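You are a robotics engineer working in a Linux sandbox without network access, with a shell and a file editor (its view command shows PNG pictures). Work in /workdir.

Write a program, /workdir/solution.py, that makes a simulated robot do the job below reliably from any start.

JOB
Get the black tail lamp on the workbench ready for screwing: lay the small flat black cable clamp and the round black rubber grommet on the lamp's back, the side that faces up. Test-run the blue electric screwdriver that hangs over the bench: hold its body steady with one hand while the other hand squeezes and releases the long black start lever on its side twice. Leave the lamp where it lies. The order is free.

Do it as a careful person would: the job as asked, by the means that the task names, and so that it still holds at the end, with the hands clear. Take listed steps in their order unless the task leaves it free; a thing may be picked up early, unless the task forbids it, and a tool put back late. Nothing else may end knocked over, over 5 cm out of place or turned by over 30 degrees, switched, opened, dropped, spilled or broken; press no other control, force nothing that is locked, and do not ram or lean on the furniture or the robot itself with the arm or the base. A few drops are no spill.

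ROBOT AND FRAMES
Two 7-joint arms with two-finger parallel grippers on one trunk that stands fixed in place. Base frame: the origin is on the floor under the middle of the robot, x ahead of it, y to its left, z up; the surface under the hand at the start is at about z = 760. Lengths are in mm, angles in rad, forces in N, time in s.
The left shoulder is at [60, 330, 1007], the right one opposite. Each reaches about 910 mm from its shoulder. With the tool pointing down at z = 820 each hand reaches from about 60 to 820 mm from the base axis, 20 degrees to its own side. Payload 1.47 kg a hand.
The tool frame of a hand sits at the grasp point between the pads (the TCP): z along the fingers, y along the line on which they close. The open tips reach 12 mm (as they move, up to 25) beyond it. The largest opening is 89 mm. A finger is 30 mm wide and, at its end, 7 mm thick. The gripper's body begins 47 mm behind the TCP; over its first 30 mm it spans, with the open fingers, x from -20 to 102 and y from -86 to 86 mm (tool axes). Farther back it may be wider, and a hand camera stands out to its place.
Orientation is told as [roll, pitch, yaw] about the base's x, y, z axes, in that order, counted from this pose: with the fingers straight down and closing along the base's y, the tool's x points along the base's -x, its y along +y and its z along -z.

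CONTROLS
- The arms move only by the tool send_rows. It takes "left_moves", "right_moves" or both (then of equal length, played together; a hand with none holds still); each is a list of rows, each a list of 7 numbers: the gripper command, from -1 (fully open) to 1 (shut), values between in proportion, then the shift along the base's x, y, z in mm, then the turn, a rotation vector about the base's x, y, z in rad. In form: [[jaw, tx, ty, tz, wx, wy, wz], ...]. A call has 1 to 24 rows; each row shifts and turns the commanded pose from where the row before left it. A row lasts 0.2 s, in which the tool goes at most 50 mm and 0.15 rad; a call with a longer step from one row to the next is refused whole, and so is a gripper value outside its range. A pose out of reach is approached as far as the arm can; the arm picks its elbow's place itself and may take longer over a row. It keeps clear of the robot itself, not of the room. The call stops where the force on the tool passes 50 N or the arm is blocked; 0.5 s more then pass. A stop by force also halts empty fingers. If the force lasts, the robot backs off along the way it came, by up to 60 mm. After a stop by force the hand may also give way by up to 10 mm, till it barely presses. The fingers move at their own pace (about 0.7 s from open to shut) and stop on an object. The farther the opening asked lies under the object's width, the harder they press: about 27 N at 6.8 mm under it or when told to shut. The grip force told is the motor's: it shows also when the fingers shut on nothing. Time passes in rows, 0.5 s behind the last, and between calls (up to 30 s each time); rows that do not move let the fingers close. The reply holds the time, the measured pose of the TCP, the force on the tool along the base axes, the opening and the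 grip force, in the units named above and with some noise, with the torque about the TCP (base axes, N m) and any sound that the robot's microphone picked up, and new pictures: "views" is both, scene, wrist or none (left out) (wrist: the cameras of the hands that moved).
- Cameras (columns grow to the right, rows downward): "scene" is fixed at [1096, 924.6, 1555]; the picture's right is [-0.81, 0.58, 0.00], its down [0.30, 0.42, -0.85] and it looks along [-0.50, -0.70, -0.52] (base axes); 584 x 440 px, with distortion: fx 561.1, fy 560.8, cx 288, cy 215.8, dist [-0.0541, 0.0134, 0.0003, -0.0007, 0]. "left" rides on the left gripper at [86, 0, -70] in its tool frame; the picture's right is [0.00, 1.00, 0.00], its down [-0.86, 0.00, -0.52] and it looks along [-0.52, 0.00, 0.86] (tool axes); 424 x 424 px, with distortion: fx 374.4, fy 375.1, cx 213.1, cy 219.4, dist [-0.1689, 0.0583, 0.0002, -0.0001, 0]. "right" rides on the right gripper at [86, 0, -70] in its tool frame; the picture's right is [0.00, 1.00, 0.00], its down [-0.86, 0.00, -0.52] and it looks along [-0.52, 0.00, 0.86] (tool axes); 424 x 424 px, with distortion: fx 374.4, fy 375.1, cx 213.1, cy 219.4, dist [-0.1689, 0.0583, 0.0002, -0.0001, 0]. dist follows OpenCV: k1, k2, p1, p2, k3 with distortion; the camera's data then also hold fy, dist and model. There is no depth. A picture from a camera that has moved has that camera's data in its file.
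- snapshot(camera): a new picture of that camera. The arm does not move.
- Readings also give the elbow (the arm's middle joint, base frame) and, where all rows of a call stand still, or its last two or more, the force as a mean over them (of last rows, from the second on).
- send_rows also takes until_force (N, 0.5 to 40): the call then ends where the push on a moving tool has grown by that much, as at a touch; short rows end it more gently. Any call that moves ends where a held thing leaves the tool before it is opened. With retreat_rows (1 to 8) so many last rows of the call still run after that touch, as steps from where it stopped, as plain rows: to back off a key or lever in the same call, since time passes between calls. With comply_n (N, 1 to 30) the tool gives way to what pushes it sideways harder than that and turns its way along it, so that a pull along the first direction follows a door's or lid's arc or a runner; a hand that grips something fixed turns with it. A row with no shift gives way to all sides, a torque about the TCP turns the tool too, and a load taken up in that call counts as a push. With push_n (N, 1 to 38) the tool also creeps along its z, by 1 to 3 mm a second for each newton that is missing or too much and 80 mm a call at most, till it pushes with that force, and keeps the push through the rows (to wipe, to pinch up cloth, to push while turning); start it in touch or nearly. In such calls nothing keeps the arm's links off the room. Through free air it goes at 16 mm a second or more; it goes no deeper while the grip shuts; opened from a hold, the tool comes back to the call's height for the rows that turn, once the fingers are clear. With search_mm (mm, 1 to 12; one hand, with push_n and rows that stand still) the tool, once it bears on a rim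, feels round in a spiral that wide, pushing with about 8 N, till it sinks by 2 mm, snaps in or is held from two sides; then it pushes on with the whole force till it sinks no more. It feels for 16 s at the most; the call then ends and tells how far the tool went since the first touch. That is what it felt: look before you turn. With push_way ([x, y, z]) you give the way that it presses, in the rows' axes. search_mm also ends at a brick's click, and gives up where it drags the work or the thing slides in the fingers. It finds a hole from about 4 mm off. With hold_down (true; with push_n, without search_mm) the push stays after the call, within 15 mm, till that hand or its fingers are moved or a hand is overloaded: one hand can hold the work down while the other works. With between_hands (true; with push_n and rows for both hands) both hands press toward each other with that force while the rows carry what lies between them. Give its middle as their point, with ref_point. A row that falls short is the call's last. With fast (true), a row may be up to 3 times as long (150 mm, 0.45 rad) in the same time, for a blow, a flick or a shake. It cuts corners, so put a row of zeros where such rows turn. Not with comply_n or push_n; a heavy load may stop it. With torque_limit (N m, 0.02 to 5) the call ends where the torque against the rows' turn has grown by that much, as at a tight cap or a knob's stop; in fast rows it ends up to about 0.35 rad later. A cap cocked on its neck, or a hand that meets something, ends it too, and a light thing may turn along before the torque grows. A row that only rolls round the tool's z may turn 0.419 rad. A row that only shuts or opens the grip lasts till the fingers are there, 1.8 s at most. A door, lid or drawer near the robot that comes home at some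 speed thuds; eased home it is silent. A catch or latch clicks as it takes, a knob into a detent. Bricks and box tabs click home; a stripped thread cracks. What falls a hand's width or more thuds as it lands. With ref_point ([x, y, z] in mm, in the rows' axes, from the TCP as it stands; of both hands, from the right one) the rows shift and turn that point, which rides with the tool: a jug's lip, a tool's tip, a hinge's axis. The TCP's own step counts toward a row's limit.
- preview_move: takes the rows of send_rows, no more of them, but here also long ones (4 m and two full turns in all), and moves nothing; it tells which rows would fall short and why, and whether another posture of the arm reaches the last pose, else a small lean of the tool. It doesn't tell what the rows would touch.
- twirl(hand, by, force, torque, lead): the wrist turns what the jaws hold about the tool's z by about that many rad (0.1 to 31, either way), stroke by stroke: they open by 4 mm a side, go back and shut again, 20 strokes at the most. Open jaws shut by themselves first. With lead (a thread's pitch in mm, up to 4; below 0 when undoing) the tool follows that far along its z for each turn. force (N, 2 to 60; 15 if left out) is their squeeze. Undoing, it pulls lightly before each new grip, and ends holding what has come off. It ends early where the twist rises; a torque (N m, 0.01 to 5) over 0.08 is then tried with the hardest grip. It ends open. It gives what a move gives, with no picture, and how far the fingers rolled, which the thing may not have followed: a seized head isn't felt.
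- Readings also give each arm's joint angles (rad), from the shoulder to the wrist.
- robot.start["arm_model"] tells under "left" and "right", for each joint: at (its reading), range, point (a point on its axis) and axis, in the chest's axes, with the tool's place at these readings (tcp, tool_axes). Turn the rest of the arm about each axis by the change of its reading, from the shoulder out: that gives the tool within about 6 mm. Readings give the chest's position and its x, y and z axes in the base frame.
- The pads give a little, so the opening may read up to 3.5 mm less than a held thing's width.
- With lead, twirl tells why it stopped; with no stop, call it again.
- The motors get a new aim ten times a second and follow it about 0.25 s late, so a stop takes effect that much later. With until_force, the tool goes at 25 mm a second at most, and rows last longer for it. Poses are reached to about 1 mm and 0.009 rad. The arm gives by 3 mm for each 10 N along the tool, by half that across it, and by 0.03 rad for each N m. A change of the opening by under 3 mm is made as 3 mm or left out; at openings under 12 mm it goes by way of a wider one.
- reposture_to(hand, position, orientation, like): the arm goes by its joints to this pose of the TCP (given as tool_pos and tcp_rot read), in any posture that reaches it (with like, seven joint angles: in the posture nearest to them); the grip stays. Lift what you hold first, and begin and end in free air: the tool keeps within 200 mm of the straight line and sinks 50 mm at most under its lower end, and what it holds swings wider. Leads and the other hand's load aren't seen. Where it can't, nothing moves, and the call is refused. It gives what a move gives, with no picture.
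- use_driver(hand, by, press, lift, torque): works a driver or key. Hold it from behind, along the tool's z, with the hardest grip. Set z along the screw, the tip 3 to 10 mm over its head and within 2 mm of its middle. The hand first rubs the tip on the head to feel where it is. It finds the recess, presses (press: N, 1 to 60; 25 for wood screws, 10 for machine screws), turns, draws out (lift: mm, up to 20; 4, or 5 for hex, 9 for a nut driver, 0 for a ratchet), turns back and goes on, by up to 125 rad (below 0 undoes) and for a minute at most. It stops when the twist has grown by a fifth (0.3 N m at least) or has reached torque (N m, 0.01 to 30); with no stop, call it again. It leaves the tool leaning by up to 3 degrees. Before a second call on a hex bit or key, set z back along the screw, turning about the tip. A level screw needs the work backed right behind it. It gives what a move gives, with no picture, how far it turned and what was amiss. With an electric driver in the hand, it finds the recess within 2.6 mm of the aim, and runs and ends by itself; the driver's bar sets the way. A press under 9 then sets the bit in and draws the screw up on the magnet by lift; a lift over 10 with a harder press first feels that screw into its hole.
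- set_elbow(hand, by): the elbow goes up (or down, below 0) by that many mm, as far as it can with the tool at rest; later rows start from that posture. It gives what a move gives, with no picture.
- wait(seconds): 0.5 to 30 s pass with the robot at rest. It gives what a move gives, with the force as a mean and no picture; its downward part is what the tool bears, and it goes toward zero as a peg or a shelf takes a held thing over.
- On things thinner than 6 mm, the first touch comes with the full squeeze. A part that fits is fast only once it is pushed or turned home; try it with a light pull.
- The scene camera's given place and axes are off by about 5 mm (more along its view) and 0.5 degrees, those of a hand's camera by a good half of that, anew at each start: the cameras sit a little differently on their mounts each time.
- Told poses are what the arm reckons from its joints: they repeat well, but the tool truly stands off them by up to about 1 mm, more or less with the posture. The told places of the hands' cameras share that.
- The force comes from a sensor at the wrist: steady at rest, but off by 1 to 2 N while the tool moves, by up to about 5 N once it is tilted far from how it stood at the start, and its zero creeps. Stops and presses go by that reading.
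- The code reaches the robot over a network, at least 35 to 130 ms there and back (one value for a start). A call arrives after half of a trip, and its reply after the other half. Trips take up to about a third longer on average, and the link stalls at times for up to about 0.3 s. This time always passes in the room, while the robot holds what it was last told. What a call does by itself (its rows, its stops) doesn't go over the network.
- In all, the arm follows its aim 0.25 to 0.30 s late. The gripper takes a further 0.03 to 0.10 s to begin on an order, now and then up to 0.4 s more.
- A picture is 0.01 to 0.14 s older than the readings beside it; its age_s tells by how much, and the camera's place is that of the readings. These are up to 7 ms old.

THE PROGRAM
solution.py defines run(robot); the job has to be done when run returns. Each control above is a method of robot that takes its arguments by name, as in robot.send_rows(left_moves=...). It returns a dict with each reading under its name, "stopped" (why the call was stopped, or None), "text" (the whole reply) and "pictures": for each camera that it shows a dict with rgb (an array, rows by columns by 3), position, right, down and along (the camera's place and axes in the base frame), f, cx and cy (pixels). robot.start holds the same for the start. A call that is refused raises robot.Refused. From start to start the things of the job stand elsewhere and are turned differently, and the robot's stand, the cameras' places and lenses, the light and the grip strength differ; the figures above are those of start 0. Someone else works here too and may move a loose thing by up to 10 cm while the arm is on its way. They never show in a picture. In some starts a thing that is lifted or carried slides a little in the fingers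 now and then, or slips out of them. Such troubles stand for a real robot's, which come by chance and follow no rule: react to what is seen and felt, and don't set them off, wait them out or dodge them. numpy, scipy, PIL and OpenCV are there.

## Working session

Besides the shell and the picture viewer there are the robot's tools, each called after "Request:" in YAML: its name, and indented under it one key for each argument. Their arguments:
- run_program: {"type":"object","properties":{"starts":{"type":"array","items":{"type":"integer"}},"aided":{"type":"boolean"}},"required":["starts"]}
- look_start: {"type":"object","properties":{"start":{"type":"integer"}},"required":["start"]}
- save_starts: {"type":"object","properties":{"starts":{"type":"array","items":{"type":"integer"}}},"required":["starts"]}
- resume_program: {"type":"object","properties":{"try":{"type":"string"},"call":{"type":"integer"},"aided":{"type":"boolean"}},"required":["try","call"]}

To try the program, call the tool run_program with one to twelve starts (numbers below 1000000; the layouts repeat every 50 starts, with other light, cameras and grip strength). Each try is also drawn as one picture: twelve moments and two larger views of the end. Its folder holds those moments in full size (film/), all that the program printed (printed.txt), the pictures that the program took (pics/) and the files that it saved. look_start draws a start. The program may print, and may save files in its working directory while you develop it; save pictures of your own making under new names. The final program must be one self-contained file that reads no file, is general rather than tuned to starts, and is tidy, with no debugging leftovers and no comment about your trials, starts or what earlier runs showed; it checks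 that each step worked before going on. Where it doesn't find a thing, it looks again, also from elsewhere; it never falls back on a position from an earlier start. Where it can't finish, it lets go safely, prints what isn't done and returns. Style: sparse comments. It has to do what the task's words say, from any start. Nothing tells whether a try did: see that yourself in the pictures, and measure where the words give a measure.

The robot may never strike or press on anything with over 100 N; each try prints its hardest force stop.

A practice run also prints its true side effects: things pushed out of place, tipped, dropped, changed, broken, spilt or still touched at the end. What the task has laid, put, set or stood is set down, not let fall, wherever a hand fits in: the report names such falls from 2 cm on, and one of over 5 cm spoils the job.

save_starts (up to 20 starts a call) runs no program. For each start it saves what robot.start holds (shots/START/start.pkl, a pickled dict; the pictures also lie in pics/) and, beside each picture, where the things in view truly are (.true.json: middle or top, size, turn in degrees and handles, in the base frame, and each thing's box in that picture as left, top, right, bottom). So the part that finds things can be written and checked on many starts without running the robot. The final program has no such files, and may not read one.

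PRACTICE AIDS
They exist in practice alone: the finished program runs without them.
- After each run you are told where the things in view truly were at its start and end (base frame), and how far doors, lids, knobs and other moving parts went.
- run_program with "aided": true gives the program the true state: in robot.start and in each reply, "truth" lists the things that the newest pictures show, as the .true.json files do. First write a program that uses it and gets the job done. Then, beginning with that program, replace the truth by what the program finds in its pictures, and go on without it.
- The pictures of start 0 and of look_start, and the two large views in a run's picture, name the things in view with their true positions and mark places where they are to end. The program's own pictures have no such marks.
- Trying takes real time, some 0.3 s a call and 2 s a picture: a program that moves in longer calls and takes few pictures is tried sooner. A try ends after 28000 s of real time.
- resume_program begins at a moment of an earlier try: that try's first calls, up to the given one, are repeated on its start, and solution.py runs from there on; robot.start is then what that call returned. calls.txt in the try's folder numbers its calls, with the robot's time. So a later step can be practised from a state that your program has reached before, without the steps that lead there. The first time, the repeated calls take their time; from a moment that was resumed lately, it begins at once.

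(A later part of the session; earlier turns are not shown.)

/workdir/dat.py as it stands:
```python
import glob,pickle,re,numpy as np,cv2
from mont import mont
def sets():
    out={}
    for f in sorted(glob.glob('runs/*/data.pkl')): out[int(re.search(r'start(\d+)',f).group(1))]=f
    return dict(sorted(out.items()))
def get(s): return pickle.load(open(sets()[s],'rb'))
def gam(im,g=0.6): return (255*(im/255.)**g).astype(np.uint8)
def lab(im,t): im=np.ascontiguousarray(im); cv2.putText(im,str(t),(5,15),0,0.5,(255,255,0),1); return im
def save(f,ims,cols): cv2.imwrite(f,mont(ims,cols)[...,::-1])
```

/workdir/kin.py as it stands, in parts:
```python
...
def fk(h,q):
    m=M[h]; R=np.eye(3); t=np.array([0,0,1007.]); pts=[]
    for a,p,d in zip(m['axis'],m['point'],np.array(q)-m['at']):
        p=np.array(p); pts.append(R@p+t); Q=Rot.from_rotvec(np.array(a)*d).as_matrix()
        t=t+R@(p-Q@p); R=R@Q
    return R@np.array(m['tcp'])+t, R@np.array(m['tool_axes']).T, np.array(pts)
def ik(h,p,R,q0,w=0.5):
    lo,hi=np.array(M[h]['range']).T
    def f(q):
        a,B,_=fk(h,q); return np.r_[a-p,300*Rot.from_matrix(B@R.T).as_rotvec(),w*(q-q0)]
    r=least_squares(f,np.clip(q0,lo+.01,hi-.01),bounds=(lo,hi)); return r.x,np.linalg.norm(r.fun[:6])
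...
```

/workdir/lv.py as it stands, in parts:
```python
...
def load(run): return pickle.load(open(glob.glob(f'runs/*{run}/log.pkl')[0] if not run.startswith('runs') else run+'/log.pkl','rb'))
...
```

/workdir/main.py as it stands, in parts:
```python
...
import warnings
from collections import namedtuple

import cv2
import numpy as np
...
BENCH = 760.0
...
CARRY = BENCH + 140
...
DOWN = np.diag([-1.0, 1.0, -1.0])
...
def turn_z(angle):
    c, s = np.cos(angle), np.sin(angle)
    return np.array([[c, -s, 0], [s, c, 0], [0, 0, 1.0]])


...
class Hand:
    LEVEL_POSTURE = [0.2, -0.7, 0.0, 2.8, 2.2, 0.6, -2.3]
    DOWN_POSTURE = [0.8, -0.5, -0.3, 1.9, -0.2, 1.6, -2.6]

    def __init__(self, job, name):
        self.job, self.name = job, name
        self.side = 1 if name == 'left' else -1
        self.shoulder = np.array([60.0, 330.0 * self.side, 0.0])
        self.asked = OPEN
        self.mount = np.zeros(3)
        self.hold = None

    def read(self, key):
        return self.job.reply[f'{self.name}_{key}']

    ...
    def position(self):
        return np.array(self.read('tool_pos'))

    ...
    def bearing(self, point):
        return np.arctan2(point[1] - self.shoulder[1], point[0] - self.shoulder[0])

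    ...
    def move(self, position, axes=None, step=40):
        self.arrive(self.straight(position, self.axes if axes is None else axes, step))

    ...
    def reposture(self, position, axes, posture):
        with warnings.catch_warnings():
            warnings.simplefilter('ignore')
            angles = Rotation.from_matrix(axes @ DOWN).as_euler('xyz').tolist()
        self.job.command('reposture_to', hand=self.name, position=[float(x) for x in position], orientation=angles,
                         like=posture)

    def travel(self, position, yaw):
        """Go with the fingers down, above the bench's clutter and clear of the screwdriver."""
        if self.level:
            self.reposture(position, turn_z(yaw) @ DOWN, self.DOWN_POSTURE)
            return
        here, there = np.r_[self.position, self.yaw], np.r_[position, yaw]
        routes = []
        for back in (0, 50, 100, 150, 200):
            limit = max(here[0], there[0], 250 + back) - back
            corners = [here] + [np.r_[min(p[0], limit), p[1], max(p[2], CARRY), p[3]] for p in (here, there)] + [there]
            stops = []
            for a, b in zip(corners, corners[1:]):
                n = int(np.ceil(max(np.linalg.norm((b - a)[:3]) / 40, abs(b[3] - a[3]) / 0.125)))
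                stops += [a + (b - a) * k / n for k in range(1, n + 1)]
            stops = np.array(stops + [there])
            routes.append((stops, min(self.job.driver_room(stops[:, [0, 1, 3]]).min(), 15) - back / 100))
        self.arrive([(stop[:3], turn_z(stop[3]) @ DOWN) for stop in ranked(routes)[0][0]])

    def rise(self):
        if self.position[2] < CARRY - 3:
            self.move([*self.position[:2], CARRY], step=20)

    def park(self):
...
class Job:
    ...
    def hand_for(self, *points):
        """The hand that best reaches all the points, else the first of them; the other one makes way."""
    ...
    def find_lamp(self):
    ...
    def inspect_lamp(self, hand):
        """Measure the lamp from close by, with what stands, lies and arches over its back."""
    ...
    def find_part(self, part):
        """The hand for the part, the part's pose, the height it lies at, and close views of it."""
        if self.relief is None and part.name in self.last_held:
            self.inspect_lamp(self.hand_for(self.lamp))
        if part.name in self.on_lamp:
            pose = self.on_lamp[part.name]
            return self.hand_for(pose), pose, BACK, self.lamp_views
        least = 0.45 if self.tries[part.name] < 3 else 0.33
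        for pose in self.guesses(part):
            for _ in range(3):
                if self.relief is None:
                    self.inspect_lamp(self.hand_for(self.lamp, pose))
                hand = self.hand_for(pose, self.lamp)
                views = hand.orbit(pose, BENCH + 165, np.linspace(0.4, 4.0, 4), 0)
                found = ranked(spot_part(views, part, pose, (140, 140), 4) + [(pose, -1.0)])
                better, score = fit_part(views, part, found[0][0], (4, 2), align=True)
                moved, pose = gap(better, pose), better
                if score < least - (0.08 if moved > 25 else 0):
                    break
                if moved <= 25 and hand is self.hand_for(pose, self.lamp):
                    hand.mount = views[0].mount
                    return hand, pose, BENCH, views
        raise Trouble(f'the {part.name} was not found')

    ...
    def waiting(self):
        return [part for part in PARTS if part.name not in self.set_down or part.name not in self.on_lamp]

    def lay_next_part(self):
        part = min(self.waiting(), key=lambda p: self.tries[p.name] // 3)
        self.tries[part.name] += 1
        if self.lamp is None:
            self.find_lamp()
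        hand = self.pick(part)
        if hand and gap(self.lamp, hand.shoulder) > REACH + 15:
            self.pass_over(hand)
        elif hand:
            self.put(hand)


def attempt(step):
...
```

Request:
run_program:
  starts: [29,31,22,24]
  aided: true

```text
start 29: the program ran to its end; ended at 979 s after 500 calls; force stops 0; side effects: none; picture: runs/015_start29/film.png
truly, at the start (base frame, mm): rubber grommet middle [440.0, 285.0, 769.0], turned -103.0 degrees; black tail lamp middle [426.0, 150.0, 784.0], turned 152.0 degrees; black cable clamp middle [465.0, -136.0, 763.0], turned -15.0 degrees; electric screwdriver middle [733.0, 70.0, 944.0], turned -95.0 degrees; driver start lever middle [747.0, 57.0, 927.0], turned to -0.0 degrees (shut 0.0, open 4.0); lamp lead middle [457.0, 126.0, 800.0]; white connector middle [335.0, 80.0, 777.0], turned 160.0 degrees; connector latch middle [332.0, 74.0, 776.0], turned to -0.0 degrees (shut 0.0, open 4.0); round foam pad middle [597.0, 407.0, 762.0], turned -102.0 degrees; round foam pad middle [597.0, 424.0, 762.0], turned -102.0 degrees; round foam pad middle [614.0, 407.0, 762.0], turned -102.0 degrees; round foam pad middle [597.0, 441.0, 762.0], turned -102.0 degrees; direction switch middle [739.0, 86.0, 971.0], slid to 0.0 (shut 0.0, open 7.0); round foam pad middle [614.0, 424.0, 762.0], turned -102.0 degrees; green start button middle [220.0, 543.0, 767.0], slid to -0.0 (shut 0.0, open 4.0); round foam pad middle [597.0, 458.0, 762.0], turned -102.0 degrees
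truly, at the end (base frame, mm): rubber grommet middle [425.0, 127.0, 803.0], turned 22.0 degrees; black tail lamp middle [426.0, 150.0, 784.0], turned 152.0 degrees; black cable clamp middle [471.0, -134.0, 763.0], turned -12.0 degrees; electric screwdriver middle [733.0, 70.0, 944.0], turned -95.0 degrees; driver start lever middle [747.0, 57.0, 927.0], turned to -0.0 degrees (shut 0.0, open 4.0); green start button middle [220.0, 543.0, 767.0], slid to -0.0 (shut 0.0, open 4.0); red stop button middle [165.0, 543.0, 767.0], slid to -0.0 (shut 0.0, open 4.0); belt speed dial middle [95.0, 543.0, 769.0], turned to 0.0 degrees (shut 0.0, open 120.0)
truly, parts that move: driver start lever turns from 0 (shut) to 4 (open) degrees: -0 at the start, -0 to 4 on the way, -0 at the end; connector latch turns from 0 (shut) to 4 (open) degrees: -0 at the start, -0 to -0 on the way, -0 at the end; direction switch slides from 0 (shut) to 7 (open) mm: 0 at the start, 0 to 0 on the way, 0 at the end; green start button slides from 0 (shut) to 4 (open) mm: -0 at the start, -0 to -0 on the way, -0 at the end; torque ring turns from 0 (shut) to 180 (open) degrees: 90 at the start, 90 to 90 on the way, 90 at the end; driver bit turns from 0 (shut) to 360 (open) degrees: 0 at the start, 0 to 19809.9 on the way, 19809.9 at the end; red stop button slides from 0 (shut) to 4 (open) mm: -0 at the start, -0 to -0 on the way, -0 at the end; belt speed dial turns from 0 (shut) to 120 (open) degrees: 0 at the start, 0 to 0 on the way, 0 at the end
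Trouble: the right arm fell short of [446. 150. 910.].
Trouble: the right arm fell short of [440. 147. 910.].
Trouble: the right arm fell short of [446. 149. 910.].
Trouble: the right arm fell short of [449. 156. 910.].
Trouble: the right arm fell short of [450. 149. 910.].
Trouble: the right arm fell short of [452. 156. 910.].
Trouble: the right arm fell short of [450. 149. 910.].
Trouble: the right arm fell short of [450. 149. 910.].
Trouble: the right arm fell short of [450. 157. 910.].
Trouble: the right arm fell short of [451. 155. 910.].
Trouble: the right arm fell short of [451. 155. 910.].
Not done: the cable clamp is not seen on the lamp.

start 31: the program ran to its end; ended at 219 s after 119 calls; force stops 0; side effects: none; picture: runs/015_start31/film.png
truly, at the start (base frame, mm): rubber grommet middle [650.0, 164.0, 769.0], turned -32.0 degrees; black tail lamp middle [553.0, 45.0, 784.0], turned -3.0 degrees; black cable clamp middle [579.0, -309.0, 763.0], turned 162.0 degrees; electric screwdriver middle [783.0, 70.0, 944.0], turned -95.0 degrees; driver start lever middle [797.0, 57.0, 927.0], turned to -0.0 degrees (shut 0.0, open 4.0); lamp lead middle [541.0, 86.0, 800.0]; direction switch middle [789.0, 86.0, 971.0], slid to 0.0 (shut 0.0, open 7.0); white connector middle [630.0, 9.0, 776.0], turned -139.0 degrees; round foam pad middle [647.0, 407.0, 762.0], turned -102.0 degrees; torque ring middle [782.0, 68.0, 834.0], turned to 90.0 degrees (shut 0.0, open 180.0)
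truly, at the end (base frame, mm): rubber grommet middle [552.0, 25.0, 803.0], turned 81.0 degrees; black tail lamp middle [553.0, 45.0, 784.0], turned -3.0 degrees; black cable clamp middle [540.0, 69.0, 797.0], turned -150.0 degrees; electric screwdriver middle [783.0, 71.0, 944.0], turned -95.0 degrees; driver start lever middle [797.0, 58.0, 926.0], turned to -0.0 degrees (shut 0.0, open 4.0)
truly, parts that move: driver start lever turns from 0 (shut) to 4 (open) degrees: -0 at the start, -0 to 4 on the way, -0 at the end; direction switch slides from 0 (shut) to 7 (open) mm: 0 at the start, 0 to 0 on the way, 0 at the end; torque ring turns from 0 (shut) to 180 (open) degrees: 90 at the start, 90 to 90 on the way, 90 at the end; driver bit turns from 0 (shut) to 360 (open) degrees: 0 at the start, 0 to 22014.3 on the way, 22014.3 at the end; connector latch turns from 0 (shut) to 4 (open) degrees: -0 at the start, -0 to -0 on the way, -0 at the end; tool drawer slides from 0 (shut) to 270 (open) mm: 0 at the start, 0 to 0 on the way, 0 at the end; blue test button slides from 0 (shut) to 4 (open) mm: -0 at the start, -0 to -0 on the way, -0 at the end; tester switch turns from -12 (shut) to 12 (open) degrees: -12 at the start, -12 to -12 on the way, -12 at the end
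Done.

start 22: the program ran to its end; ended at 196 s after 116 calls; force stops 0; side effects: none; picture: runs/015_start22/film.png
truly, at the start (base frame, mm): rubber grommet middle [366.0, 48.0, 769.0], turned -164.0 degrees; black tail lamp middle [571.0, 118.0, 784.0], turned 113.0 degrees; black cable clamp middle [494.0, -188.0, 763.0], turned 96.0 degrees; electric screwdriver middle [733.0, 70.0, 944.0], turned -95.0 degrees; driver start lever middle [747.0, 58.0, 927.0], turned to -0.0 degrees (shut 0.0, open 4.0); connector latch middle [440.0, 93.0, 776.0], turned to -0.0 degrees (shut 0.0, open 4.0); white connector middle [446.0, 95.0, 776.0], turned 106.0 degrees; lamp lead middle [573.0, 80.0, 804.0]; direction switch middle [739.0, 86.0, 971.0], slid to 0.0 (shut 0.0, open 7.0)
truly, at the end (base frame, mm): rubber grommet middle [589.0, 99.0, 803.0], turned -70.0 degrees; black tail lamp middle [571.0, 118.0, 784.0], turned 113.0 degrees; black cable clamp middle [553.0, 98.0, 797.0], turned 165.0 degrees; electric screwdriver middle [732.0, 70.0, 944.0], turned -95.0 degrees; driver start lever middle [745.0, 57.0, 926.0], turned to -0.0 degrees (shut 0.0, open 4.0)
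truly, parts that move: driver start lever turns from 0 (shut) to 4 (open) degrees: -0 at the start, -0 to 4 on the way, -0 at the end; connector latch turns from 0 (shut) to 4 (open) degrees: -0 at the start, -0 to -0 on the way, -0 at the end; direction switch slides from 0 (shut) to 7 (open) mm: 0 at the start, 0 to 0 on the way, 0 at the end; torque ring turns from 0 (shut) to 180 (open) degrees: 90 at the start, 90 to 90 on the way, 90 at the end; driver bit turns from 0 (shut) to 360 (open) degrees: 0 at the start, 0 to 20941.9 on the way, 20941.9 at the end; blue test button slides from 0 (shut) to 4 (open) mm: -0 at the start, -0 to -0 on the way, -0 at the end; tool drawer slides from 0 (shut) to 270 (open) mm: 0 at the start, 0 to 0 on the way, 0 at the end
Done.

start 24: the program ran to its end; ended at 245 s after 134 calls; force stops 0; side effects: none; picture: runs/015_start24/film.png
truly, at the start (base frame, mm): rubber grommet middle [425.0, 252.0, 769.0], turned 95.0 degrees; black tail lamp middle [524.0, -10.0, 784.0], turned 13.0 degrees; black cable clamp middle [557.0, -303.0, 763.0], turned 83.0 degrees; electric screwdriver middle [783.0, 70.0, 944.0], turned -95.0 degrees; driver start lever middle [797.0, 57.0, 927.0], turned to -0.0 degrees (shut 0.0, open 4.0); lamp lead middle [502.0, 30.0, 801.0]; white connector middle [616.0, -5.0, 776.0], turned -117.0 degrees
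truly, at the end (base frame, mm): rubber grommet middle [534.0, -32.0, 803.0], turned -172.0 degrees; black tail lamp middle [524.0, -10.0, 784.0], turned 13.0 degrees; black cable clamp middle [498.0, 12.0, 797.0], turned -166.0 degrees; electric screwdriver middle [784.0, 71.0, 945.0], turned -95.0 degrees; driver start lever middle [798.0, 58.0, 927.0], turned to -0.0 degrees (shut 0.0, open 4.0); green start button middle [270.0, 543.0, 767.0], slid to -0.0 (shut 0.0, open 4.0); red stop button middle [215.0, 543.0, 767.0], slid to -0.0 (shut 0.0, open 4.0); belt speed dial middle [145.0, 543.0, 769.0], turned to 0.0 degrees (shut 0.0, open 120.0)
truly, parts that move: driver start lever turns from 0 (shut) to 4 (open) degrees: -0 at the start, -0 to 4 on the way, -0 at the end; direction switch slides from 0 (shut) to 7 (open) mm: 0 at the start, 0 to 0 on the way, 0 at the end; green start button slides from 0 (shut) to 4 (open) mm: -0 at the start, -0 to -0 on the way, -0 at the end; red stop button slides from 0 (shut) to 4 (open) mm: -0 at the start, -0 to -0 on the way, -0 at the end; torque ring turns from 0 (shut) to 180 (open) degrees: 90 at the start, 90 to 90 on the way, 90 at the end; driver bit turns from 0 (shut) to 360 (open) degrees: 0 at the start, 0 to 23086.8 on the way, 23086.8 at the end; connector latch turns from 0 (shut) to 4 (open) degrees: -0 at the start, -0 to -0 on the way, -0 at the end; belt speed dial turns from 0 (shut) to 120 (open) degrees: 0 at the start, 0 to 0 on the way, 0 at the end
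Done.
```

```bash
cd /workdir && grep ' r n' runs/015_start29/trace.txt | head -60 | sed -E 's/F\[[^]]*\] o[0-9.]* g[0-9.]*//; s/uf[-0-9.]* //; s/ t[0-9.]* r//' | cut -c1-130
```

```text
  #4 n0 p[439.9, -160.8, 1050.4]  q[0.17, -0.74, 0.19, 2.84, 2.34, 0.51, -2.34] e[-99, -347, 1258]  
  #8 n7 p[669.5, -39.8, 965.0]  q[0.07, 0.42, 0.21, 1.92, 1.99, 0.83, -2.45] e[226, -307, 1253]  
  #14 n2 p[692.6, 14.9, 931.1]  q[0.2, 0.57, 0.23, 1.78, 2.29, 0.66, -2.66] e[255, -279, 1226]  
  #15 n12 p[727.8, 61.4, 919.5]  q[0.28, 0.74, 0.22, 1.52, 2.29, 0.56, -2.63] e[284, -253, 1187]  
  #16 n4 p[727.7, 61.3, 919.7]  q[0.28, 0.74, 0.22, 1.52, 2.29, 0.56, -2.62] e[284, -253, 1188]  click
  #17 n4 p[728.3, 61.4, 919.7]  q[0.28, 0.75, 0.22, 1.52, 2.28, 0.56, -2.62] e[284, -253, 1187]  
  #18 n4 p[728.2, 61.4, 919.7]  q[0.28, 0.75, 0.22, 1.52, 2.28, 0.56, -2.62] e[284, -253, 1187]  click
  #19 n4 p[728.1, 61.4, 919.7]  q[0.28, 0.75, 0.22, 1.52, 2.28, 0.56, -2.62] e[284, -253, 1187]  
  #20 n3 p[728.1, 61.4, 919.7]  q[0.28, 0.75, 0.22, 1.52, 2.28, 0.56, -2.62] e[284, -253, 1187]  
  #21 n5 p[667.6, -15.8, 939.1]  q[0.16, 0.45, 0.21, 1.94, 2.29, 0.72, -2.67] e[230, -291, 1248]  
  #25 n8 p[440.7, -159.7, 1051.3]  q[0.2, -0.73, 0.17, 2.83, 2.36, 0.49, -2.37] e[-97, -353, 1259]  
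  #26 n0 p[350.0, -199.7, 1130.0]  q[0.87, -0.55, -0.31, 2.04, -0.16, 1.62, -2.54] e[2, -424, 1284]  
  #31 n11 p[415.1, 142.0, 970.0]  q[1.03, 0.41, -0.13, 1.49, 0.06, 1.24, -2.77] e[151, -192, 1255]  
  #33 n9 p[414.8, 156.3, 969.6]  q[1.15, 0.47, -0.28, 1.42, 0.13, 1.27, -1.84] e[146, -173, 1245]  
  #35 n9 p[426.2, 164.8, 970.2]  q[1.25, 0.55, -0.44, 1.34, 0.23, 1.31, -0.94] e[142, -155, 1233]  
  #37 n9 p[438.7, 161.2, 970.3]  q[1.32, 0.6, -0.6, 1.29, 0.34, 1.34, -0.04] e[138, -142, 1224]  
  #39 n9 p[443.7, 147.6, 970.0]  q[1.42, 0.62, -0.77, 1.34, 0.43, 1.35, 0.83] e[125, -137, 1224]  
  #41 n9 p[434.8, 136.6, 970.5]  q[1.57, 0.64, -0.96, 1.42, 0.52, 1.36, 1.74] e[104, -132, 1225]  
  #43 n8 p[458.7, -136.6, 924.6]  q[1.7, -0.11, -1.23, 2.21, -0.13, 0.98, 0.95] e[111, -339, 1300]  
  #45 n11 p[458.4, -136.6, 924.9]  q[1.94, -0.31, -1.41, 2.2, -0.36, 1.02, -0.07] e[138, -388, 1288]  
  #47 n11 p[458.1, -136.8, 924.6]  q[2.05, -0.61, -1.42, 2.18, -0.67, 1.16, -1.03] e[181, -450, 1251]  
  #49 n11 p[459.9, -136.4, 924.9]  q[2.13, -0.89, -1.38, 2.14, -0.9, 1.34, -2.07] e[221, -489, 1200]  
  #51 n17 p[464.3, -136.7, 899.0]  q[2.11, -0.45, -1.56, 2.2, -0.54, 1.02, -0.46] e[171, -413, 1270]  
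  #53 n14 p[464.3, -136.7, 830.5]  q[2.31, -0.51, -1.83, 2.27, -0.67, 0.85, -0.38] e[202, -410, 1256]  
  #55 n8 p[465.3, -136.6, 792.1]  q[2.44, -0.57, -1.98, 2.27, -0.78, 0.79, -0.3] e[226, -406, 1242]  
  #56 n11 p[465.1, -136.4, 785.4]  q[2.46, -0.58, -2.01, 2.27, -0.8, 0.78, -0.29] e[230, -406, 1239] stopped in row 10 (right hand
  #57 n1 p[465.0, -136.3, 786.5]  q[2.45, -0.59, -2.0, 2.27, -0.79, 0.78, -0.3] e[229, -409, 1239]  
  #58 n3 p[465.0, -136.4, 786.5]  q[2.45, -0.59, -2.0, 2.27, -0.79, 0.78, -0.3] e[229, -409, 1239]  
  #59 n6 p[465.1, -136.7, 899.0]  q[2.11, -0.47, -1.56, 2.2, -0.55, 1.02, -0.45] e[172, -416, 1269]  
  #60 n11 p[449.0, 109.0, 908.9]  q[3.06, -1.17, -1.57, 1.54, -1.18, 1.58, -0.74] e[333, -299, 1121]  
  #61 n3 p[449.4, 108.9, 909.4]  q[3.06, -1.17, -1.57, 1.54, -1.18, 1.58, -0.74] e[333, -299, 1121]  
  #62 n3 p[449.6, 108.8, 909.4]  q[3.06, -1.17, -1.57, 1.54, -1.18, 1.58, -0.74] e[333, -299, 1121]  
  #63 n9 p[465.3, -135.0, 899.7]  q[2.22, -1.14, -1.38, 2.13, -1.11, 1.49, -0.08] e[259, -508, 1139]  
  #64 n21 p[465.7, -136.9, 799.4]  q[2.25, -1.22, -1.61, 2.21, -1.31, 1.34, -0.03] e[274, -512, 1105]  
  #65 n20 p[465.4, -137.6, 785.7]  q[2.26, -1.23, -1.64, 2.21, -1.33, 1.31, -0.02] e[276, -511, 1102] stopped in row 16 (right han
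  #66 n3 p[465.4, -137.6, 785.7]  q[2.26, -1.23, -1.64, 2.21, -1.33, 1.31, -0.02] e[276, -511, 1102]  
  #67 n4 p[465.4, -137.5, 815.6]  q[2.24, -1.2, -1.57, 2.2, -1.26, 1.35, -0.04] e[270, -512, 1114]  
  #68 n5 p[465.2, -137.6, 900.3]  q[2.21, -1.12, -1.38, 2.13, -1.1, 1.48, -0.09] e[256, -509, 1142]  
  #69 n13 p[269.9, -519.6, 1089.7]  q[1.32, -1.58, -0.54, 2.11, -0.88, 2.41, -1.31] e[14, -621, 1048]  
  #84 n13 p[465.2, -136.0, 925.2]  q[2.36, -1.52, -1.16, 2.07, -1.32, 1.9, -1.85] e[301, -501, 1043]  
  #86 n11 p[465.6, -136.2, 925.0]  q[2.32, -1.42, -1.21, 2.07, -1.26, 1.8, -0.68] e[291, -507, 1069]  
  #88 n11 p[464.5, -135.5, 925.4]  q[2.27, -1.29, -1.26, 2.09, -1.18, 1.69, 0.5] e[277, -510, 1103]  
  #90 n11 p[464.4, -137.2, 925.0]  q[2.21, -1.13, -1.32, 2.1, -1.07, 1.55, 1.64] e[256, -508, 1142]  
  #92 n15 p[466.4, -136.9, 899.6]  q[2.27, -1.37, -1.29, 2.11, -1.25, 1.7, -0.01] e[282, -514, 1079]  
  #94 n14 p[464.5, -138.0, 830.0]  q[2.25, -1.43, -1.44, 2.19, -1.38, 1.59, 0.0] e[282, -522, 1054]  
  #96 n8 p[464.9, -138.8, 792.2]  q[2.25, -1.46, -1.53, 2.21, -1.46, 1.54, 0.01] e[284, -524, 1040]  
  #97 n11 p[466.2, -137.4, 784.9]  q[2.26, -1.48, -1.54, 2.2, -1.48, 1.54, 0.01] e[285, -522, 1035] stopped in row 11 (right hand)
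  #98 n1 p[465.7, -138.4, 786.0]  q[2.25, -1.48, -1.54, 2.2, -1.48, 1.54, 0.01] e[285, -523, 1035]  
  #99 n3 p[465.6, -138.3, 786.0]  q[2.25, -1.48, -1.54, 2.2, -1.48, 1.54, 0.01] e[285, -523, 1035]  
  #100 n6 p[465.5, -138.7, 898.6]  q[2.27, -1.36, -1.3, 2.12, -1.25, 1.69, -0.02] e[280, -516, 1081]  
  #101 n11 p[442.7, 110.7, 909.1]  q[3.06, -1.21, -1.53, 1.55, -1.21, 1.61, -0.73] e[336, -300, 1113]  
  #102 n2 p[442.8, 111.4, 909.6]  q[3.06, -1.14, -1.59, 1.56, -1.14, 1.55, -0.76] e[330, -299, 1129]  
  #103 n3 p[442.8, 111.4, 909.5]  q[3.06, -1.14, -1.59, 1.56, -1.14, 1.55, -0.76] e[330, -299, 1129]  
  #104 n9 p[465.8, -137.6, 899.7]  q[2.19, -1.07, -1.4, 2.14, -1.07, 1.43, -0.11] e[249, -506, 1155]  
  #105 n21 p[465.6, -137.7, 798.9]  q[2.25, -1.15, -1.64, 2.21, -1.26, 1.28, -0.05] e[271, -505, 1123]  
  #106 n20 p[465.5, -137.2, 785.5]  q[2.27, -1.16, -1.67, 2.21, -1.29, 1.26, -0.04] e[274, -504, 1119] stopped in row 16 (right ha
  #107 n3 p[465.5, -137.2, 785.6]  q[2.27, -1.16, -1.67, 2.21, -1.29, 1.26, -0.04] e[274, -504, 1119]  
  #108 n4 p[466.2, -137.6, 815.7]  q[2.24, -1.13, -1.6, 2.2, -1.22, 1.3, -0.06] e[266, -505, 1131]  
  #109 n5 p[466.3, -137.5, 900.1]  q[2.2, -1.06, -1.41, 2.13, -1.05, 1.43, -0.12] e[249, -504, 1157]  
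  #110 n13 p[268.6, -520.5, 1089.0]  q[1.28, -1.56, -0.56, 2.11, -0.87, 2.38, -1.34] e[2, -618, 1055]  
```

```bash
cd /workdir && cat > solution.py <<'E'
import numpy as np
def show(s): print(s['t'], s['right_tool_pos'], s['right_tcp_rot'], s['right_joint angles'], s['right_elbow'], s.get('stopped'))
def run(robot):
    s=robot.start; show(s)
    for i in range(2):
        s=robot.set_elbow(hand='right', by=200); show(s); print(s['text'][:200])
E
```

```text
(no output)
```

Request:
resume_program:
  try: "015_start29"
  call: 43

```text
start 29: the program ran to its end; ended at 74 s after 2 calls; force stops 0; side effects: none; picture: runs/016_start29/film.png
truly, at the start (base frame, mm): rubber grommet middle [440.0, 285.0, 769.0], turned -103.0 degrees; black tail lamp middle [426.0, 150.0, 784.0], turned 152.0 degrees; black cable clamp middle [465.0, -136.0, 763.0], turned -15.0 degrees; electric screwdriver middle [733.0, 70.0, 944.0], turned -95.0 degrees; driver start lever middle [747.0, 57.0, 927.0], turned to -0.0 degrees (shut 0.0, open 4.0); lamp lead middle [457.0, 126.0, 800.0]; white connector middle [335.0, 80.0, 777.0], turned 160.0 degrees; connector latch middle [332.0, 74.0, 776.0], turned to -0.0 degrees (shut 0.0, open 4.0); round foam pad middle [597.0, 407.0, 762.0], turned -102.0 degrees; round foam pad middle [597.0, 424.0, 762.0], turned -102.0 degrees; round foam pad middle [614.0, 407.0, 762.0], turned -102.0 degrees; round foam pad middle [597.0, 441.0, 762.0], turned -102.0 degrees; direction switch middle [739.0, 86.0, 971.0], slid to 0.0 (shut 0.0, open 7.0); round foam pad middle [614.0, 424.0, 762.0], turned -102.0 degrees; green start button middle [220.0, 543.0, 767.0], slid to -0.0 (shut 0.0, open 4.0); round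 foam pad middle [597.0, 458.0, 762.0], turned -102.0 degrees
truly, at the end (base frame, mm): rubber grommet middle [440.0, 285.0, 769.0], turned -103.0 degrees; black tail lamp middle [426.0, 150.0, 784.0], turned 152.0 degrees; black cable clamp middle [465.0, -136.0, 763.0], turned -15.0 degrees; electric screwdriver middle [733.0, 70.0, 944.0], turned -95.0 degrees; driver start lever middle [747.0, 57.0, 927.0], turned to -0.0 degrees (shut 0.0, open 4.0); lamp lead middle [457.0, 126.0, 800.0]; white connector middle [335.0, 80.0, 777.0], turned 160.0 degrees; blue parts tray middle [685.0, -285.0, 774.0], turned -90.0 degrees; green start button middle [220.0, 543.0, 767.0], slid to -0.0 (shut 0.0, open 4.0); red stop button middle [165.0, 543.0, 767.0], slid to -0.0 (shut 0.0, open 4.0); torque ring middle [732.0, 68.0, 834.0], turned to 90.0 degrees (shut 0.0, open 180.0); direction switch middle [739.0, 86.0, 971.0], slid to 0.0 (shut 0.0, open 7.0); driver bit middle [732.0, 67.0, 805.0], turned to 19809.9 degrees (shut 0.0, open 360.0); belt speed dial middle [95.0, 543.0, 769.0], turned to 0.0 degrees (shut 0.0, open 120.0)
truly, parts that move: driver start lever turns from 0 (shut) to 4 (open) degrees: -0 at the start, -0 to 4 on the way, -0 at the end; connector latch turns from 0 (shut) to 4 (open) degrees: -0 at the start, -0 to -0 on the way, -0 at the end; direction switch slides from 0 (shut) to 7 (open) mm: 0 at the start, 0 to 0 on the way, 0 at the end; green start button slides from 0 (shut) to 4 (open) mm: -0 at the start, -0 to -0 on the way, -0 at the end; torque ring turns from 0 (shut) to 180 (open) degrees: 90 at the start, 90 to 90 on the way, 90 at the end; driver bit turns from 0 (shut) to 360 (open) degrees: 0 at the start, 0 to 19809.9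 on the way, 19809.9 at the end; feeder switch turns from -12 (shut) to 12 (open) degrees: -12 at the start, -12 to -12 on the way, -12 at the end; feeder speed knob turns from 0 (shut) to 180 (open) degrees: 0 at the start, 0 to 0 on the way, 0 at the end
72.6 [459.0, -136.7, 924.6] [0.002, -0.002, 2.738] [1.702, -0.113, -1.225, 2.21, -0.127, 0.977, 0.955] [111.1, -339.0, 1299.9] None
73.5 [459.0, -136.8, 924.5] [0.004, -0.002, 2.737] [1.702, -0.112, -1.225, 2.208, -0.127, 0.977, 0.955] [111.0, -338.0, 1300.0] None
t: 73.5
left_tool_pos: [268.7, 519.8, 1090.4]
left_tcp_rot: [0.002, -0.002, 1.229]
left_force: [0.1, -0.1, 0.1]
left_torque: [0.02, 0.03, 0.01]
left_opening: 88.9
left_gripper_force: 0.0
left_joint an
74.4 [459.0, -136.8, 924.5] [0.004, -0.002, 2.737] [1.702, -0.112, -1.225, 2.208, -0.127, 0.977, 0.955] [111.0, -338.0, 1300.0] None
t: 74.4
left_tool_pos: [268.7, 519.8, 1090.4]
left_tcp_rot: [0.002, -0.002, 1.229]
left_force: [0.1, -0.1, 0.3]
left_torque: [0.02, 0.02, 0.0]
left_opening: 88.9
left_gripper_force: 0.1
left_joint ang
```

Request:
resume_program:
  try: "015_start29"
  call: 60

```text
start 29: the program ran to its end; ended at 105 s after 2 calls; force stops 0; side effects: clamp is still touched; picture: runs/017_start29/film.png
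truly, at the start (base frame, mm): rubber grommet middle [440.0, 285.0, 769.0], turned -103.0 degrees; black tail lamp middle [426.0, 150.0, 784.0], turned 152.0 degrees; black cable clamp middle [465.0, -136.0, 763.0], turned -15.0 degrees; electric screwdriver middle [733.0, 70.0, 944.0], turned -95.0 degrees; driver start lever middle [747.0, 57.0, 927.0], turned to -0.0 degrees (shut 0.0, open 4.0); lamp lead middle [457.0, 126.0, 800.0]; white connector middle [335.0, 80.0, 777.0], turned 160.0 degrees; connector latch middle [332.0, 74.0, 776.0], turned to -0.0 degrees (shut 0.0, open 4.0); round foam pad middle [597.0, 407.0, 762.0], turned -102.0 degrees; round foam pad middle [597.0, 424.0, 762.0], turned -102.0 degrees; round foam pad middle [614.0, 407.0, 762.0], turned -102.0 degrees; round foam pad middle [597.0, 441.0, 762.0], turned -102.0 degrees; direction switch middle [739.0, 86.0, 971.0], slid to 0.0 (shut 0.0, open 7.0); round foam pad middle [614.0, 424.0, 762.0], turned -102.0 degrees; green start button middle [220.0, 543.0, 767.0], slid to -0.0 (shut 0.0, open 4.0); round foam pad middle [597.0, 458.0, 762.0], turned -102.0 degrees
truly, at the end (base frame, mm): rubber grommet middle [440.0, 285.0, 769.0], turned -103.0 degrees; black tail lamp middle [426.0, 150.0, 784.0], turned 152.0 degrees; black cable clamp middle [450.0, 109.0, 886.0], turned 37.0 degrees; electric screwdriver middle [733.0, 70.0, 944.0], turned -95.0 degrees; driver start lever middle [747.0, 57.0, 927.0], turned to -0.0 degrees (shut 0.0, open 4.0); lamp lead middle [457.0, 126.0, 800.0]; white connector middle [335.0, 80.0, 777.0], turned 160.0 degrees; torque ring middle [732.0, 68.0, 834.0], turned to 90.0 degrees (shut 0.0, open 180.0); direction switch middle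 [739.0, 86.0, 971.0], slid to 0.0 (shut 0.0, open 7.0); driver bit middle [732.0, 67.0, 805.0], turned to 19809.9 degrees (shut 0.0, open 360.0); green start button middle [220.0, 543.0, 767.0], slid to -0.0 (shut 0.0, open 4.0); red stop button middle [165.0, 543.0, 767.0], slid to -0.0 (shut 0.0, open 4.0); round foam pad middle [597.0, 407.0, 762.0], turned -102.0 degrees; belt speed dial middle [95.0, 543.0, 769.0], turned to 0.0 degrees (shut 0.0, open 120.0); round foam pad middle [614.0, 407.0, 762.0], turned -102.0 degrees; round foam pad middle [597.0, 424.0, 762.0], turned -102.0 degrees
truly, parts that move: driver start lever turns from 0 (shut) to 4 (open) degrees: -0 at the start, -0 to -0 on the way, -0 at the end; connector latch turns from 0 (shut) to 4 (open) degrees: -0 at the start, -0 to -0 on the way, -0 at the end; direction switch slides from 0 (shut) to 7 (open) mm: 0 at the start, 0 to 0 on the way, 0 at the end; green start button slides from 0 (shut) to 4 (open) mm: -0 at the start, -0 to -0 on the way, -0 at the end; red stop button slides from 0 (shut) to 4 (open) mm: -0 at the start, -0 to -0 on the way, -0 at the end; torque ring turns from 0 (shut) to 180 (open) degrees: 90 at the start, 90 to 90 on the way, 90 at the end; driver bit turns from 0 (shut) to 360 (open) degrees: 19809.9 at the start, 19809.9 to 19809.9 on the way, 19809.9 at the end; belt speed dial turns from 0 (shut) to 120 (open) degrees: 0 at the start, 0 to 0 on the way, 0 at the end
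103.3 [449.5, 108.9, 908.7] [0.004, -0.004, -0.934] [3.063, -1.173, -1.567, 1.543, -1.178, 1.585, -0.74] [333.1, -299.0, 1120.9] None
104.3 [449.7, 109.0, 909.3] [0.002, 0.0, -0.934] [3.061, -1.133, -1.604, 1.543, -1.134, 1.552, -0.756] [328.8, -299.0, 1129.9] None
t: 104.3
left_tool_pos: [268.7, 519.8, 1090.4]
left_tcp_rot: [0.002, -0.002, 1.229]
left_force: [0.1, -0.2, 0.1]
left_torque: [0.04, 0.02, 0.0]
left_opening: 88.9
left_gripper_force: 0.0
left_joint an
105.2 [449.6, 109.1, 909.2] [0.002, 0.0, -0.934] [3.061, -1.133, -1.604, 1.543, -1.134, 1.552, -0.756] [328.8, -299.0, 1129.9] None
t: 105.2
left_tool_pos: [268.7, 519.8, 1090.4]
left_tcp_rot: [0.002, -0.002, 1.229]
left_force: [0.2, -0.2, 0.1]
left_torque: [0.04, 0.04, 0.0]
left_opening: 88.9
left_gripper_force: 0.1
left_joint an
```

```bash
cd /workdir && cat > solution.py <<'E'
import numpy as np
def show(s): print(s['t'], s['right_tool_pos'], s['right_tcp_rot'], s['right_joint angles'], s['right_elbow'], s.get('stopped'))
def run(robot):
    s=robot.start; show(s)
    p=s['right_tool_pos']; b=np.arctan2(p[1]+330,p[0]-60); yaw=s['right_tcp_rot'][2]
    swing=(-(yaw-b)+0.6)%(2*np.pi)-0.6
    s=robot.reposture_to(hand='right', position=p, orientation=[0,0,yaw], like=[b,0,0,2.0,0,1.14,swing-np.pi]); show(s)
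    for d in ([-5,40,0],[0,0,0],[5,-40,0]):
        s=robot.send_rows(right_moves=[[1,*d,0,0,0]]*6); show(s)
E
python - <<'E'
from kin import *
np.set_printoptions(precision=2,suppress=True,linewidth=200)
for q in ([1.57, 0.64, -0.96, 1.42, 0.52, 1.36, 1.74],[1.32, 0.6, -0.6, 1.29, 0.34, 1.34, -0.04],[1.7, -0.11, -1.23, 2.21, -0.13, 0.98, 0.95],[2.11, -0.47, -1.56, 2.2, -0.55, 1.02, -0.45],[3.06, -1.17, -1.57, 1.54, -1.18, 1.58, -0.74],[2.36, -1.52, -1.16, 2.07, -1.32, 1.9, -1.85]):
    q=np.array(q); p,R,_=fk('right',q); b=np.arctan2(p[1]+330,p[0]-60); yaw=np.arctan2(-R[1,0],-R[0,0]); swing=(-(yaw-b)+0.6)%(2*np.pi)-0.6
    q1,e=ik('right',p,R,np.array([b,0,0,2,0,1.14,swing-np.pi]))
    P=np.array([fk('right',q+(q1-q)*k)[0]-p for k in np.linspace(0,1,21)])
    print(q1,round(e,1),P.min(0),P.max(0))
E
```

```text
[ 0.9   0.45 -0.    1.44 -0.    1.26  2.04] 0.0 [ -0.   -10.53 -29.92] [1.91 0.   0.  ]
[0.91 0.53 0.   1.3  0.   1.3  0.14] 0.0 [ -0.07  -3.12 -10.96] [0.28 0.   0.  ]
[ 0.44 -0.04  0.    2.21 -0.01  0.97  0.85] 0.0 [ 0.   -0.32  0.  ] [ 1.91  0.02 10.56]
[ 0.45  0.01 -0.    2.23  0.01  0.9  -0.87] 0.0 [ 0.   -7.28  0.  ] [10.97  0.   79.97]
[ 0.84  0.44 -0.    1.63 -0.01  1.07 -1.36] 0.0 [ -55.82 -105.46    0.  ] [ 46.02  12.87 369.43]
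[ 0.45 -0.02 -0.    2.19  0.    0.97 -2.74] 0.0 [-51.55 -79.24   0.  ] [  8.68   5.03 218.89]
```

Request:
resume_program:
  try: "015_start29"
  call: 59

```text
start 29: the program ran to its end; ended at 108 s after 4 calls; force stops 0; side effects: clamp is still touched; picture: runs/018_start29/film.png
truly, at the start (base frame, mm): rubber grommet middle [440.0, 285.0, 769.0], turned -103.0 degrees; black tail lamp middle [426.0, 150.0, 784.0], turned 152.0 degrees; black cable clamp middle [465.0, -136.0, 763.0], turned -15.0 degrees; electric screwdriver middle [733.0, 70.0, 944.0], turned -95.0 degrees; driver start lever middle [747.0, 57.0, 927.0], turned to -0.0 degrees (shut 0.0, open 4.0); lamp lead middle [457.0, 126.0, 800.0]; white connector middle [335.0, 80.0, 777.0], turned 160.0 degrees; connector latch middle [332.0, 74.0, 776.0], turned to -0.0 degrees (shut 0.0, open 4.0); round foam pad middle [597.0, 407.0, 762.0], turned -102.0 degrees; round foam pad middle [597.0, 424.0, 762.0], turned -102.0 degrees; round foam pad middle [614.0, 407.0, 762.0], turned -102.0 degrees; round foam pad middle [597.0, 441.0, 762.0], turned -102.0 degrees; direction switch middle [739.0, 86.0, 971.0], slid to 0.0 (shut 0.0, open 7.0); round foam pad middle [614.0, 424.0, 762.0], turned -102.0 degrees; green start button middle [220.0, 543.0, 767.0], slid to -0.0 (shut 0.0, open 4.0); round foam pad middle [597.0, 458.0, 762.0], turned -102.0 degrees
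truly, at the end (base frame, mm): rubber grommet middle [440.0, 285.0, 769.0], turned -103.0 degrees; black tail lamp middle [426.0, 150.0, 784.0], turned 152.0 degrees; black cable clamp middle [466.0, -137.0, 877.0], turned -15.0 degrees; electric screwdriver middle [733.0, 70.0, 944.0], turned -95.0 degrees; driver start lever middle [747.0, 57.0, 927.0], turned to -0.0 degrees (shut 0.0, open 4.0); lamp lead middle [457.0, 126.0, 800.0]; white connector middle [335.0, 80.0, 777.0], turned 160.0 degrees; blue parts tray middle [685.0, -285.0, 774.0], turned -90.0 degrees; green start button middle [220.0, 543.0, 767.0], slid to -0.0 (shut 0.0, open 4.0); red stop button middle [165.0, 543.0, 767.0], slid to -0.0 (shut 0.0, open 4.0); torque ring middle [732.0, 68.0, 834.0], turned to 90.0 degrees (shut 0.0, open 180.0); driver bit middle [732.0, 67.0, 805.0], turned to 19809.9 degrees (shut 0.0, open 360.0); direction switch middle [739.0, 86.0, 971.0], slid to 0.0 (shut 0.0, open 7.0); belt speed dial middle [95.0, 543.0, 769.0], turned to 0.0 degrees (shut 0.0, open 120.0)
truly, parts that move: driver start lever turns from 0 (shut) to 4 (open) degrees: -0 at the start, -0 to -0 on the way, -0 at the end; connector latch turns from 0 (shut) to 4 (open) degrees: -0 at the start, -0 to -0 on the way, -0 at the end; direction switch slides from 0 (shut) to 7 (open) mm: 0 at the start, 0 to 0 on the way, 0 at the end; green start button slides from 0 (shut) to 4 (open) mm: -0 at the start, -0 to -0 on the way, -0 at the end; red stop button slides from 0 (shut) to 4 (open) mm: -0 at the start, -0 to -0 on the way, -0 at the end; torque ring turns from 0 (shut) to 180 (open) degrees: 90 at the start, 90 to 90 on the way, 90 at the end; driver bit turns from 0 (shut)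 to 360 (open) degrees: 19809.9 at the start, 19809.9 to 19809.9 on the way, 19809.9 at the end; belt speed dial turns from 0 (shut) to 120 (open) degrees: 0 at the start, 0 to 0 on the way, 0 at the end
98.8 [465.4, -137.0, 899.1] [-0.005, 0.005, -1.836] [2.107, -0.466, -1.562, 2.201, -0.546, 1.018, -0.452] [172.1, -416.0, 1268.9] None
101.7 [465.2, -136.9, 898.9] [0.002, 0.002, -1.834] [0.819, 0.014, -0.375, 2.234, 0.007, 0.892, -0.867] [109.8, -304.0, 1298.9] None
103.5 [435.7, 102.5, 898.9] [0.003, 0.0, -1.836] [0.988, 0.407, -0.154, 1.71, 0.068, 1.028, -0.494] [157.1, -197.9, 1255.9] None
105.3 [435.0, 102.3, 899.1] [0.002, 0.002, -1.834] [0.988, 0.405, -0.154, 1.714, 0.068, 1.028, -0.494] [156.1, -198.0, 1255.9] None
107.9 [465.8, -136.7, 898.8] [0.0, -0.003, -1.834] [0.731, 0.019, -0.286, 2.227, 0.003, 0.899, -0.864] [111.9, -304.1, 1299.0] None
```

```bash
cd /workdir && python - <<'E'
s=open('main.py').read()
s=s.replace("""    LEVEL_POSTURE = [0.2, -0.7, 0.0, 2.8, 2.2, 0.6, -2.3]
    DOWN_POSTURE = [0.8, -0.5, -0.3, 1.9, -0.2, 1.6, -2.6]
""","""    LEVEL_POSTURE = [0.2, -0.7, 0.0, 2.8, 2.2, 0.6, -2.3]
""")
s=s.replace('''    def travel(self, position, yaw):
        """Go with the fingers down, above the bench's clutter and clear of the screwdriver."""
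        if self.level:
            self.reposture(position, turn_z(yaw) @ DOWN, self.DOWN_POSTURE)
            return
''','''    def upright(self, position, yaw):
        """Go by the joints to a pose with the fingers down and the elbow on top."""
        posture = [-self.side * self.bearing(position), 0, 0, 2.0, 0, 1.14, self.swing(position, yaw) - np.pi]
        self.reposture(position, turn_z(yaw) @ DOWN, [float(angle) for angle in posture])

    def travel(self, position, yaw):
        """Go with the fingers down, above the bench's clutter and clear of the screwdriver."""
        if self.level:
            self.upright(position, yaw)
            return
        if abs(self.read('joint angles')[2]) > 0.65:  # a rolled upper arm runs into the shoulder's stop
            self.rise(CARRY + 30)
            with suppress(Trouble):
                self.upright(self.position, self.yaw)
''')
s=s.replace('''    def rise(self):
        if self.position[2] < CARRY - 3:
            self.move([*self.position[:2], CARRY], step=20)
''','''    def rise(self, z=CARRY):
        if self.position[2] < z - 3:
            self.move([*self.position[:2], z], step=20)
''')
s=s.replace("from collections import namedtuple\n","from collections import namedtuple\nfrom contextlib import suppress\n")
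s=s.replace('''        if self.relief is None and part.name in self.last_held:
            self.inspect_lamp(self.hand_for(self.lamp))
        if part.name in self.on_lamp:''','''        if part.name in self.on_lamp:''')
s=s.replace('''        part = min(self.waiting(), key=lambda p: self.tries[p.name] // 3)
        self.tries[part.name] += 1
        if self.lamp is None:
            self.find_lamp()
''','''        if self.lamp is None:
            self.find_lamp()
        if self.relief is None and self.last_held:
            self.inspect_lamp(self.hand_for(self.lamp))
        if not self.waiting():
            return
        part = min(self.waiting(), key=lambda p: self.tries[p.name] // 3)
        self.tries[part.name] += 1
''')
open('main.py','w').write(s)
E
grep -h -E 'plan_grip|fit_part|fit_lamp.*\) \[' runs/015_start{22,24,31}/trace.txt | cut -c1-200
```

```text
fit_lamp [8, 9, 10, 11, 12, 13] ([571.78, 118.73, 1.98] 1.18) [-1.58, -0.89, 0.0]
fit_part [14, 15, 16, 17] ([495.19, -187.37, 1.67] 0.72) [-1.47, -0.79, 0.0]
plan_grip [] ((1.57 11 0.80 (4 8 13 18)) 25 [495.19, -187.37, 0.1] [495.19, -187.37, 0.1] 0.00 122.58) 
fit_lamp [21, 22, 23, 24, 25, 26] ([571.91, 118.76, 1.98] 1.17) [-1.54, -0.85, 0.0]
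fit_part [27, 28, 29, 30] ([366.8, 48.2, -0.05] 0.70) [-2.28, -0.58, 0.0]
plan_grip [] ((0.00 28 3.00 (3 6)) 42 [372.8, 47.88, -0.05] [372.8, 47.88, -0.05] -6.00 5.53) 
fit_lamp [34, 35, 36, 37, 38, 39] ([571.86, 118.72, 1.98] 1.18) [-1.69, -0.77, 0.0]
fit_lamp [8, 9, 10, 11, 12, 13] ([522.21, -9.98, 0.24] 0.98) [1.69, 1.77, 0.0]
fit_part [14, 15, 16, 17] ([555.74, -302.79, 1.45] 0.56) [2.4, 1.75, 0.0]
plan_grip [] ((1.57 11 0.80 (4 8 13 18)) 25 [555.74, -302.79, -3.26] [555.74, -302.79, -3.26] 0.00 78.88) 
fit_lamp [21, 22, 23, 24, 25, 26] ([522.28, -9.94, 0.24] 0.98) [1.93, 1.63, 0.0]
fit_part [27, 28, 29, 30] ([425.76, 251.5, 0.19] 0.78) [-0.29, 5.14, 0.0]
plan_grip [] ((0.00 28 3.00 (3 6)) 42 [449.34, 255.94, 0.19] [425.76, 251.5, 0.19] 0.00 16.77) 
fit_lamp [33, 34, 35, 36, 37, 38] ([524.16, -11.09, 0.22] 1.17) [0.26, 5.71, 0.0]
fit_lamp [40, 41, 42, 43, 44, 45] ([524.06, -11.23, 0.23] 1.14) [0.28, 5.54, 0.0]
fit_lamp [8, 9, 10, 11, 12, 13] ([553.79, 46.69, 6.24] 1.17) [0.33, 0.47, 0.0]
fit_part [14, 15, 16, 17] ([579.52, -307.31, 2.83] 0.68) [0.29, 0.55, 0.0]
plan_grip [] ((1.57 11 0.80 (4 8 13 18)) 25 [579.52, -307.31, -1.89] [579.52, -307.31, -1.89] 0.00 29.23) 
fit_lamp [21, 22, 23, 24, 25, 26] ([553.54, 46.92, 6.24] 1.16) [0.28, 0.39, 0.0]
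fit_part [27, 28, 29, 30] ([649.47, 163.86, 0.12] 0.72) [4.73, -0.1, 0.0]
plan_grip [] ((0.00 28 3.00 (3 6)) 42 [649.47, 163.86, 0.12] [649.47, 163.86, 0.12] 0.00 33.52) 
fit_lamp [34, 35, 36, 37, 38, 39] ([553.45, 46.53, -0.04] 0.71) [4.92, -0.47, 0.0]
```

```bash
cd /workdir && cat > t8.py <<'E'
import sys
from lv import *
ims=[]
for run in sys.argv[1:]:
    L=load(run)
    ev=L['ev']
    for k,e in enumerate(ev):
        if e[0]=='grip' and len(e[4])>16:
            top=e[1]
            idx=[x for x in ev[:k] if x[0]=='fit_part'][-1][1]
            im=cv2.applyColorMap(np.clip((top-BENCH)*2.5,0,255).astype(np.uint8),cv2.COLORMAP_JET)[...,::-1].copy(); im[top<=0]=40
            ims.append(lab(cv2.resize(im,(424,424),interpolation=cv2.INTER_NEAREST)[::-1],run))
            ims+= [lab(gam(np.array(L['views'][i]['pic']['rgb'])),i) for i in idx[:3]]
save('v/a.png',ims,4)
E
python t8.py 015_start22 015_start24
```

```text
(no output)
```

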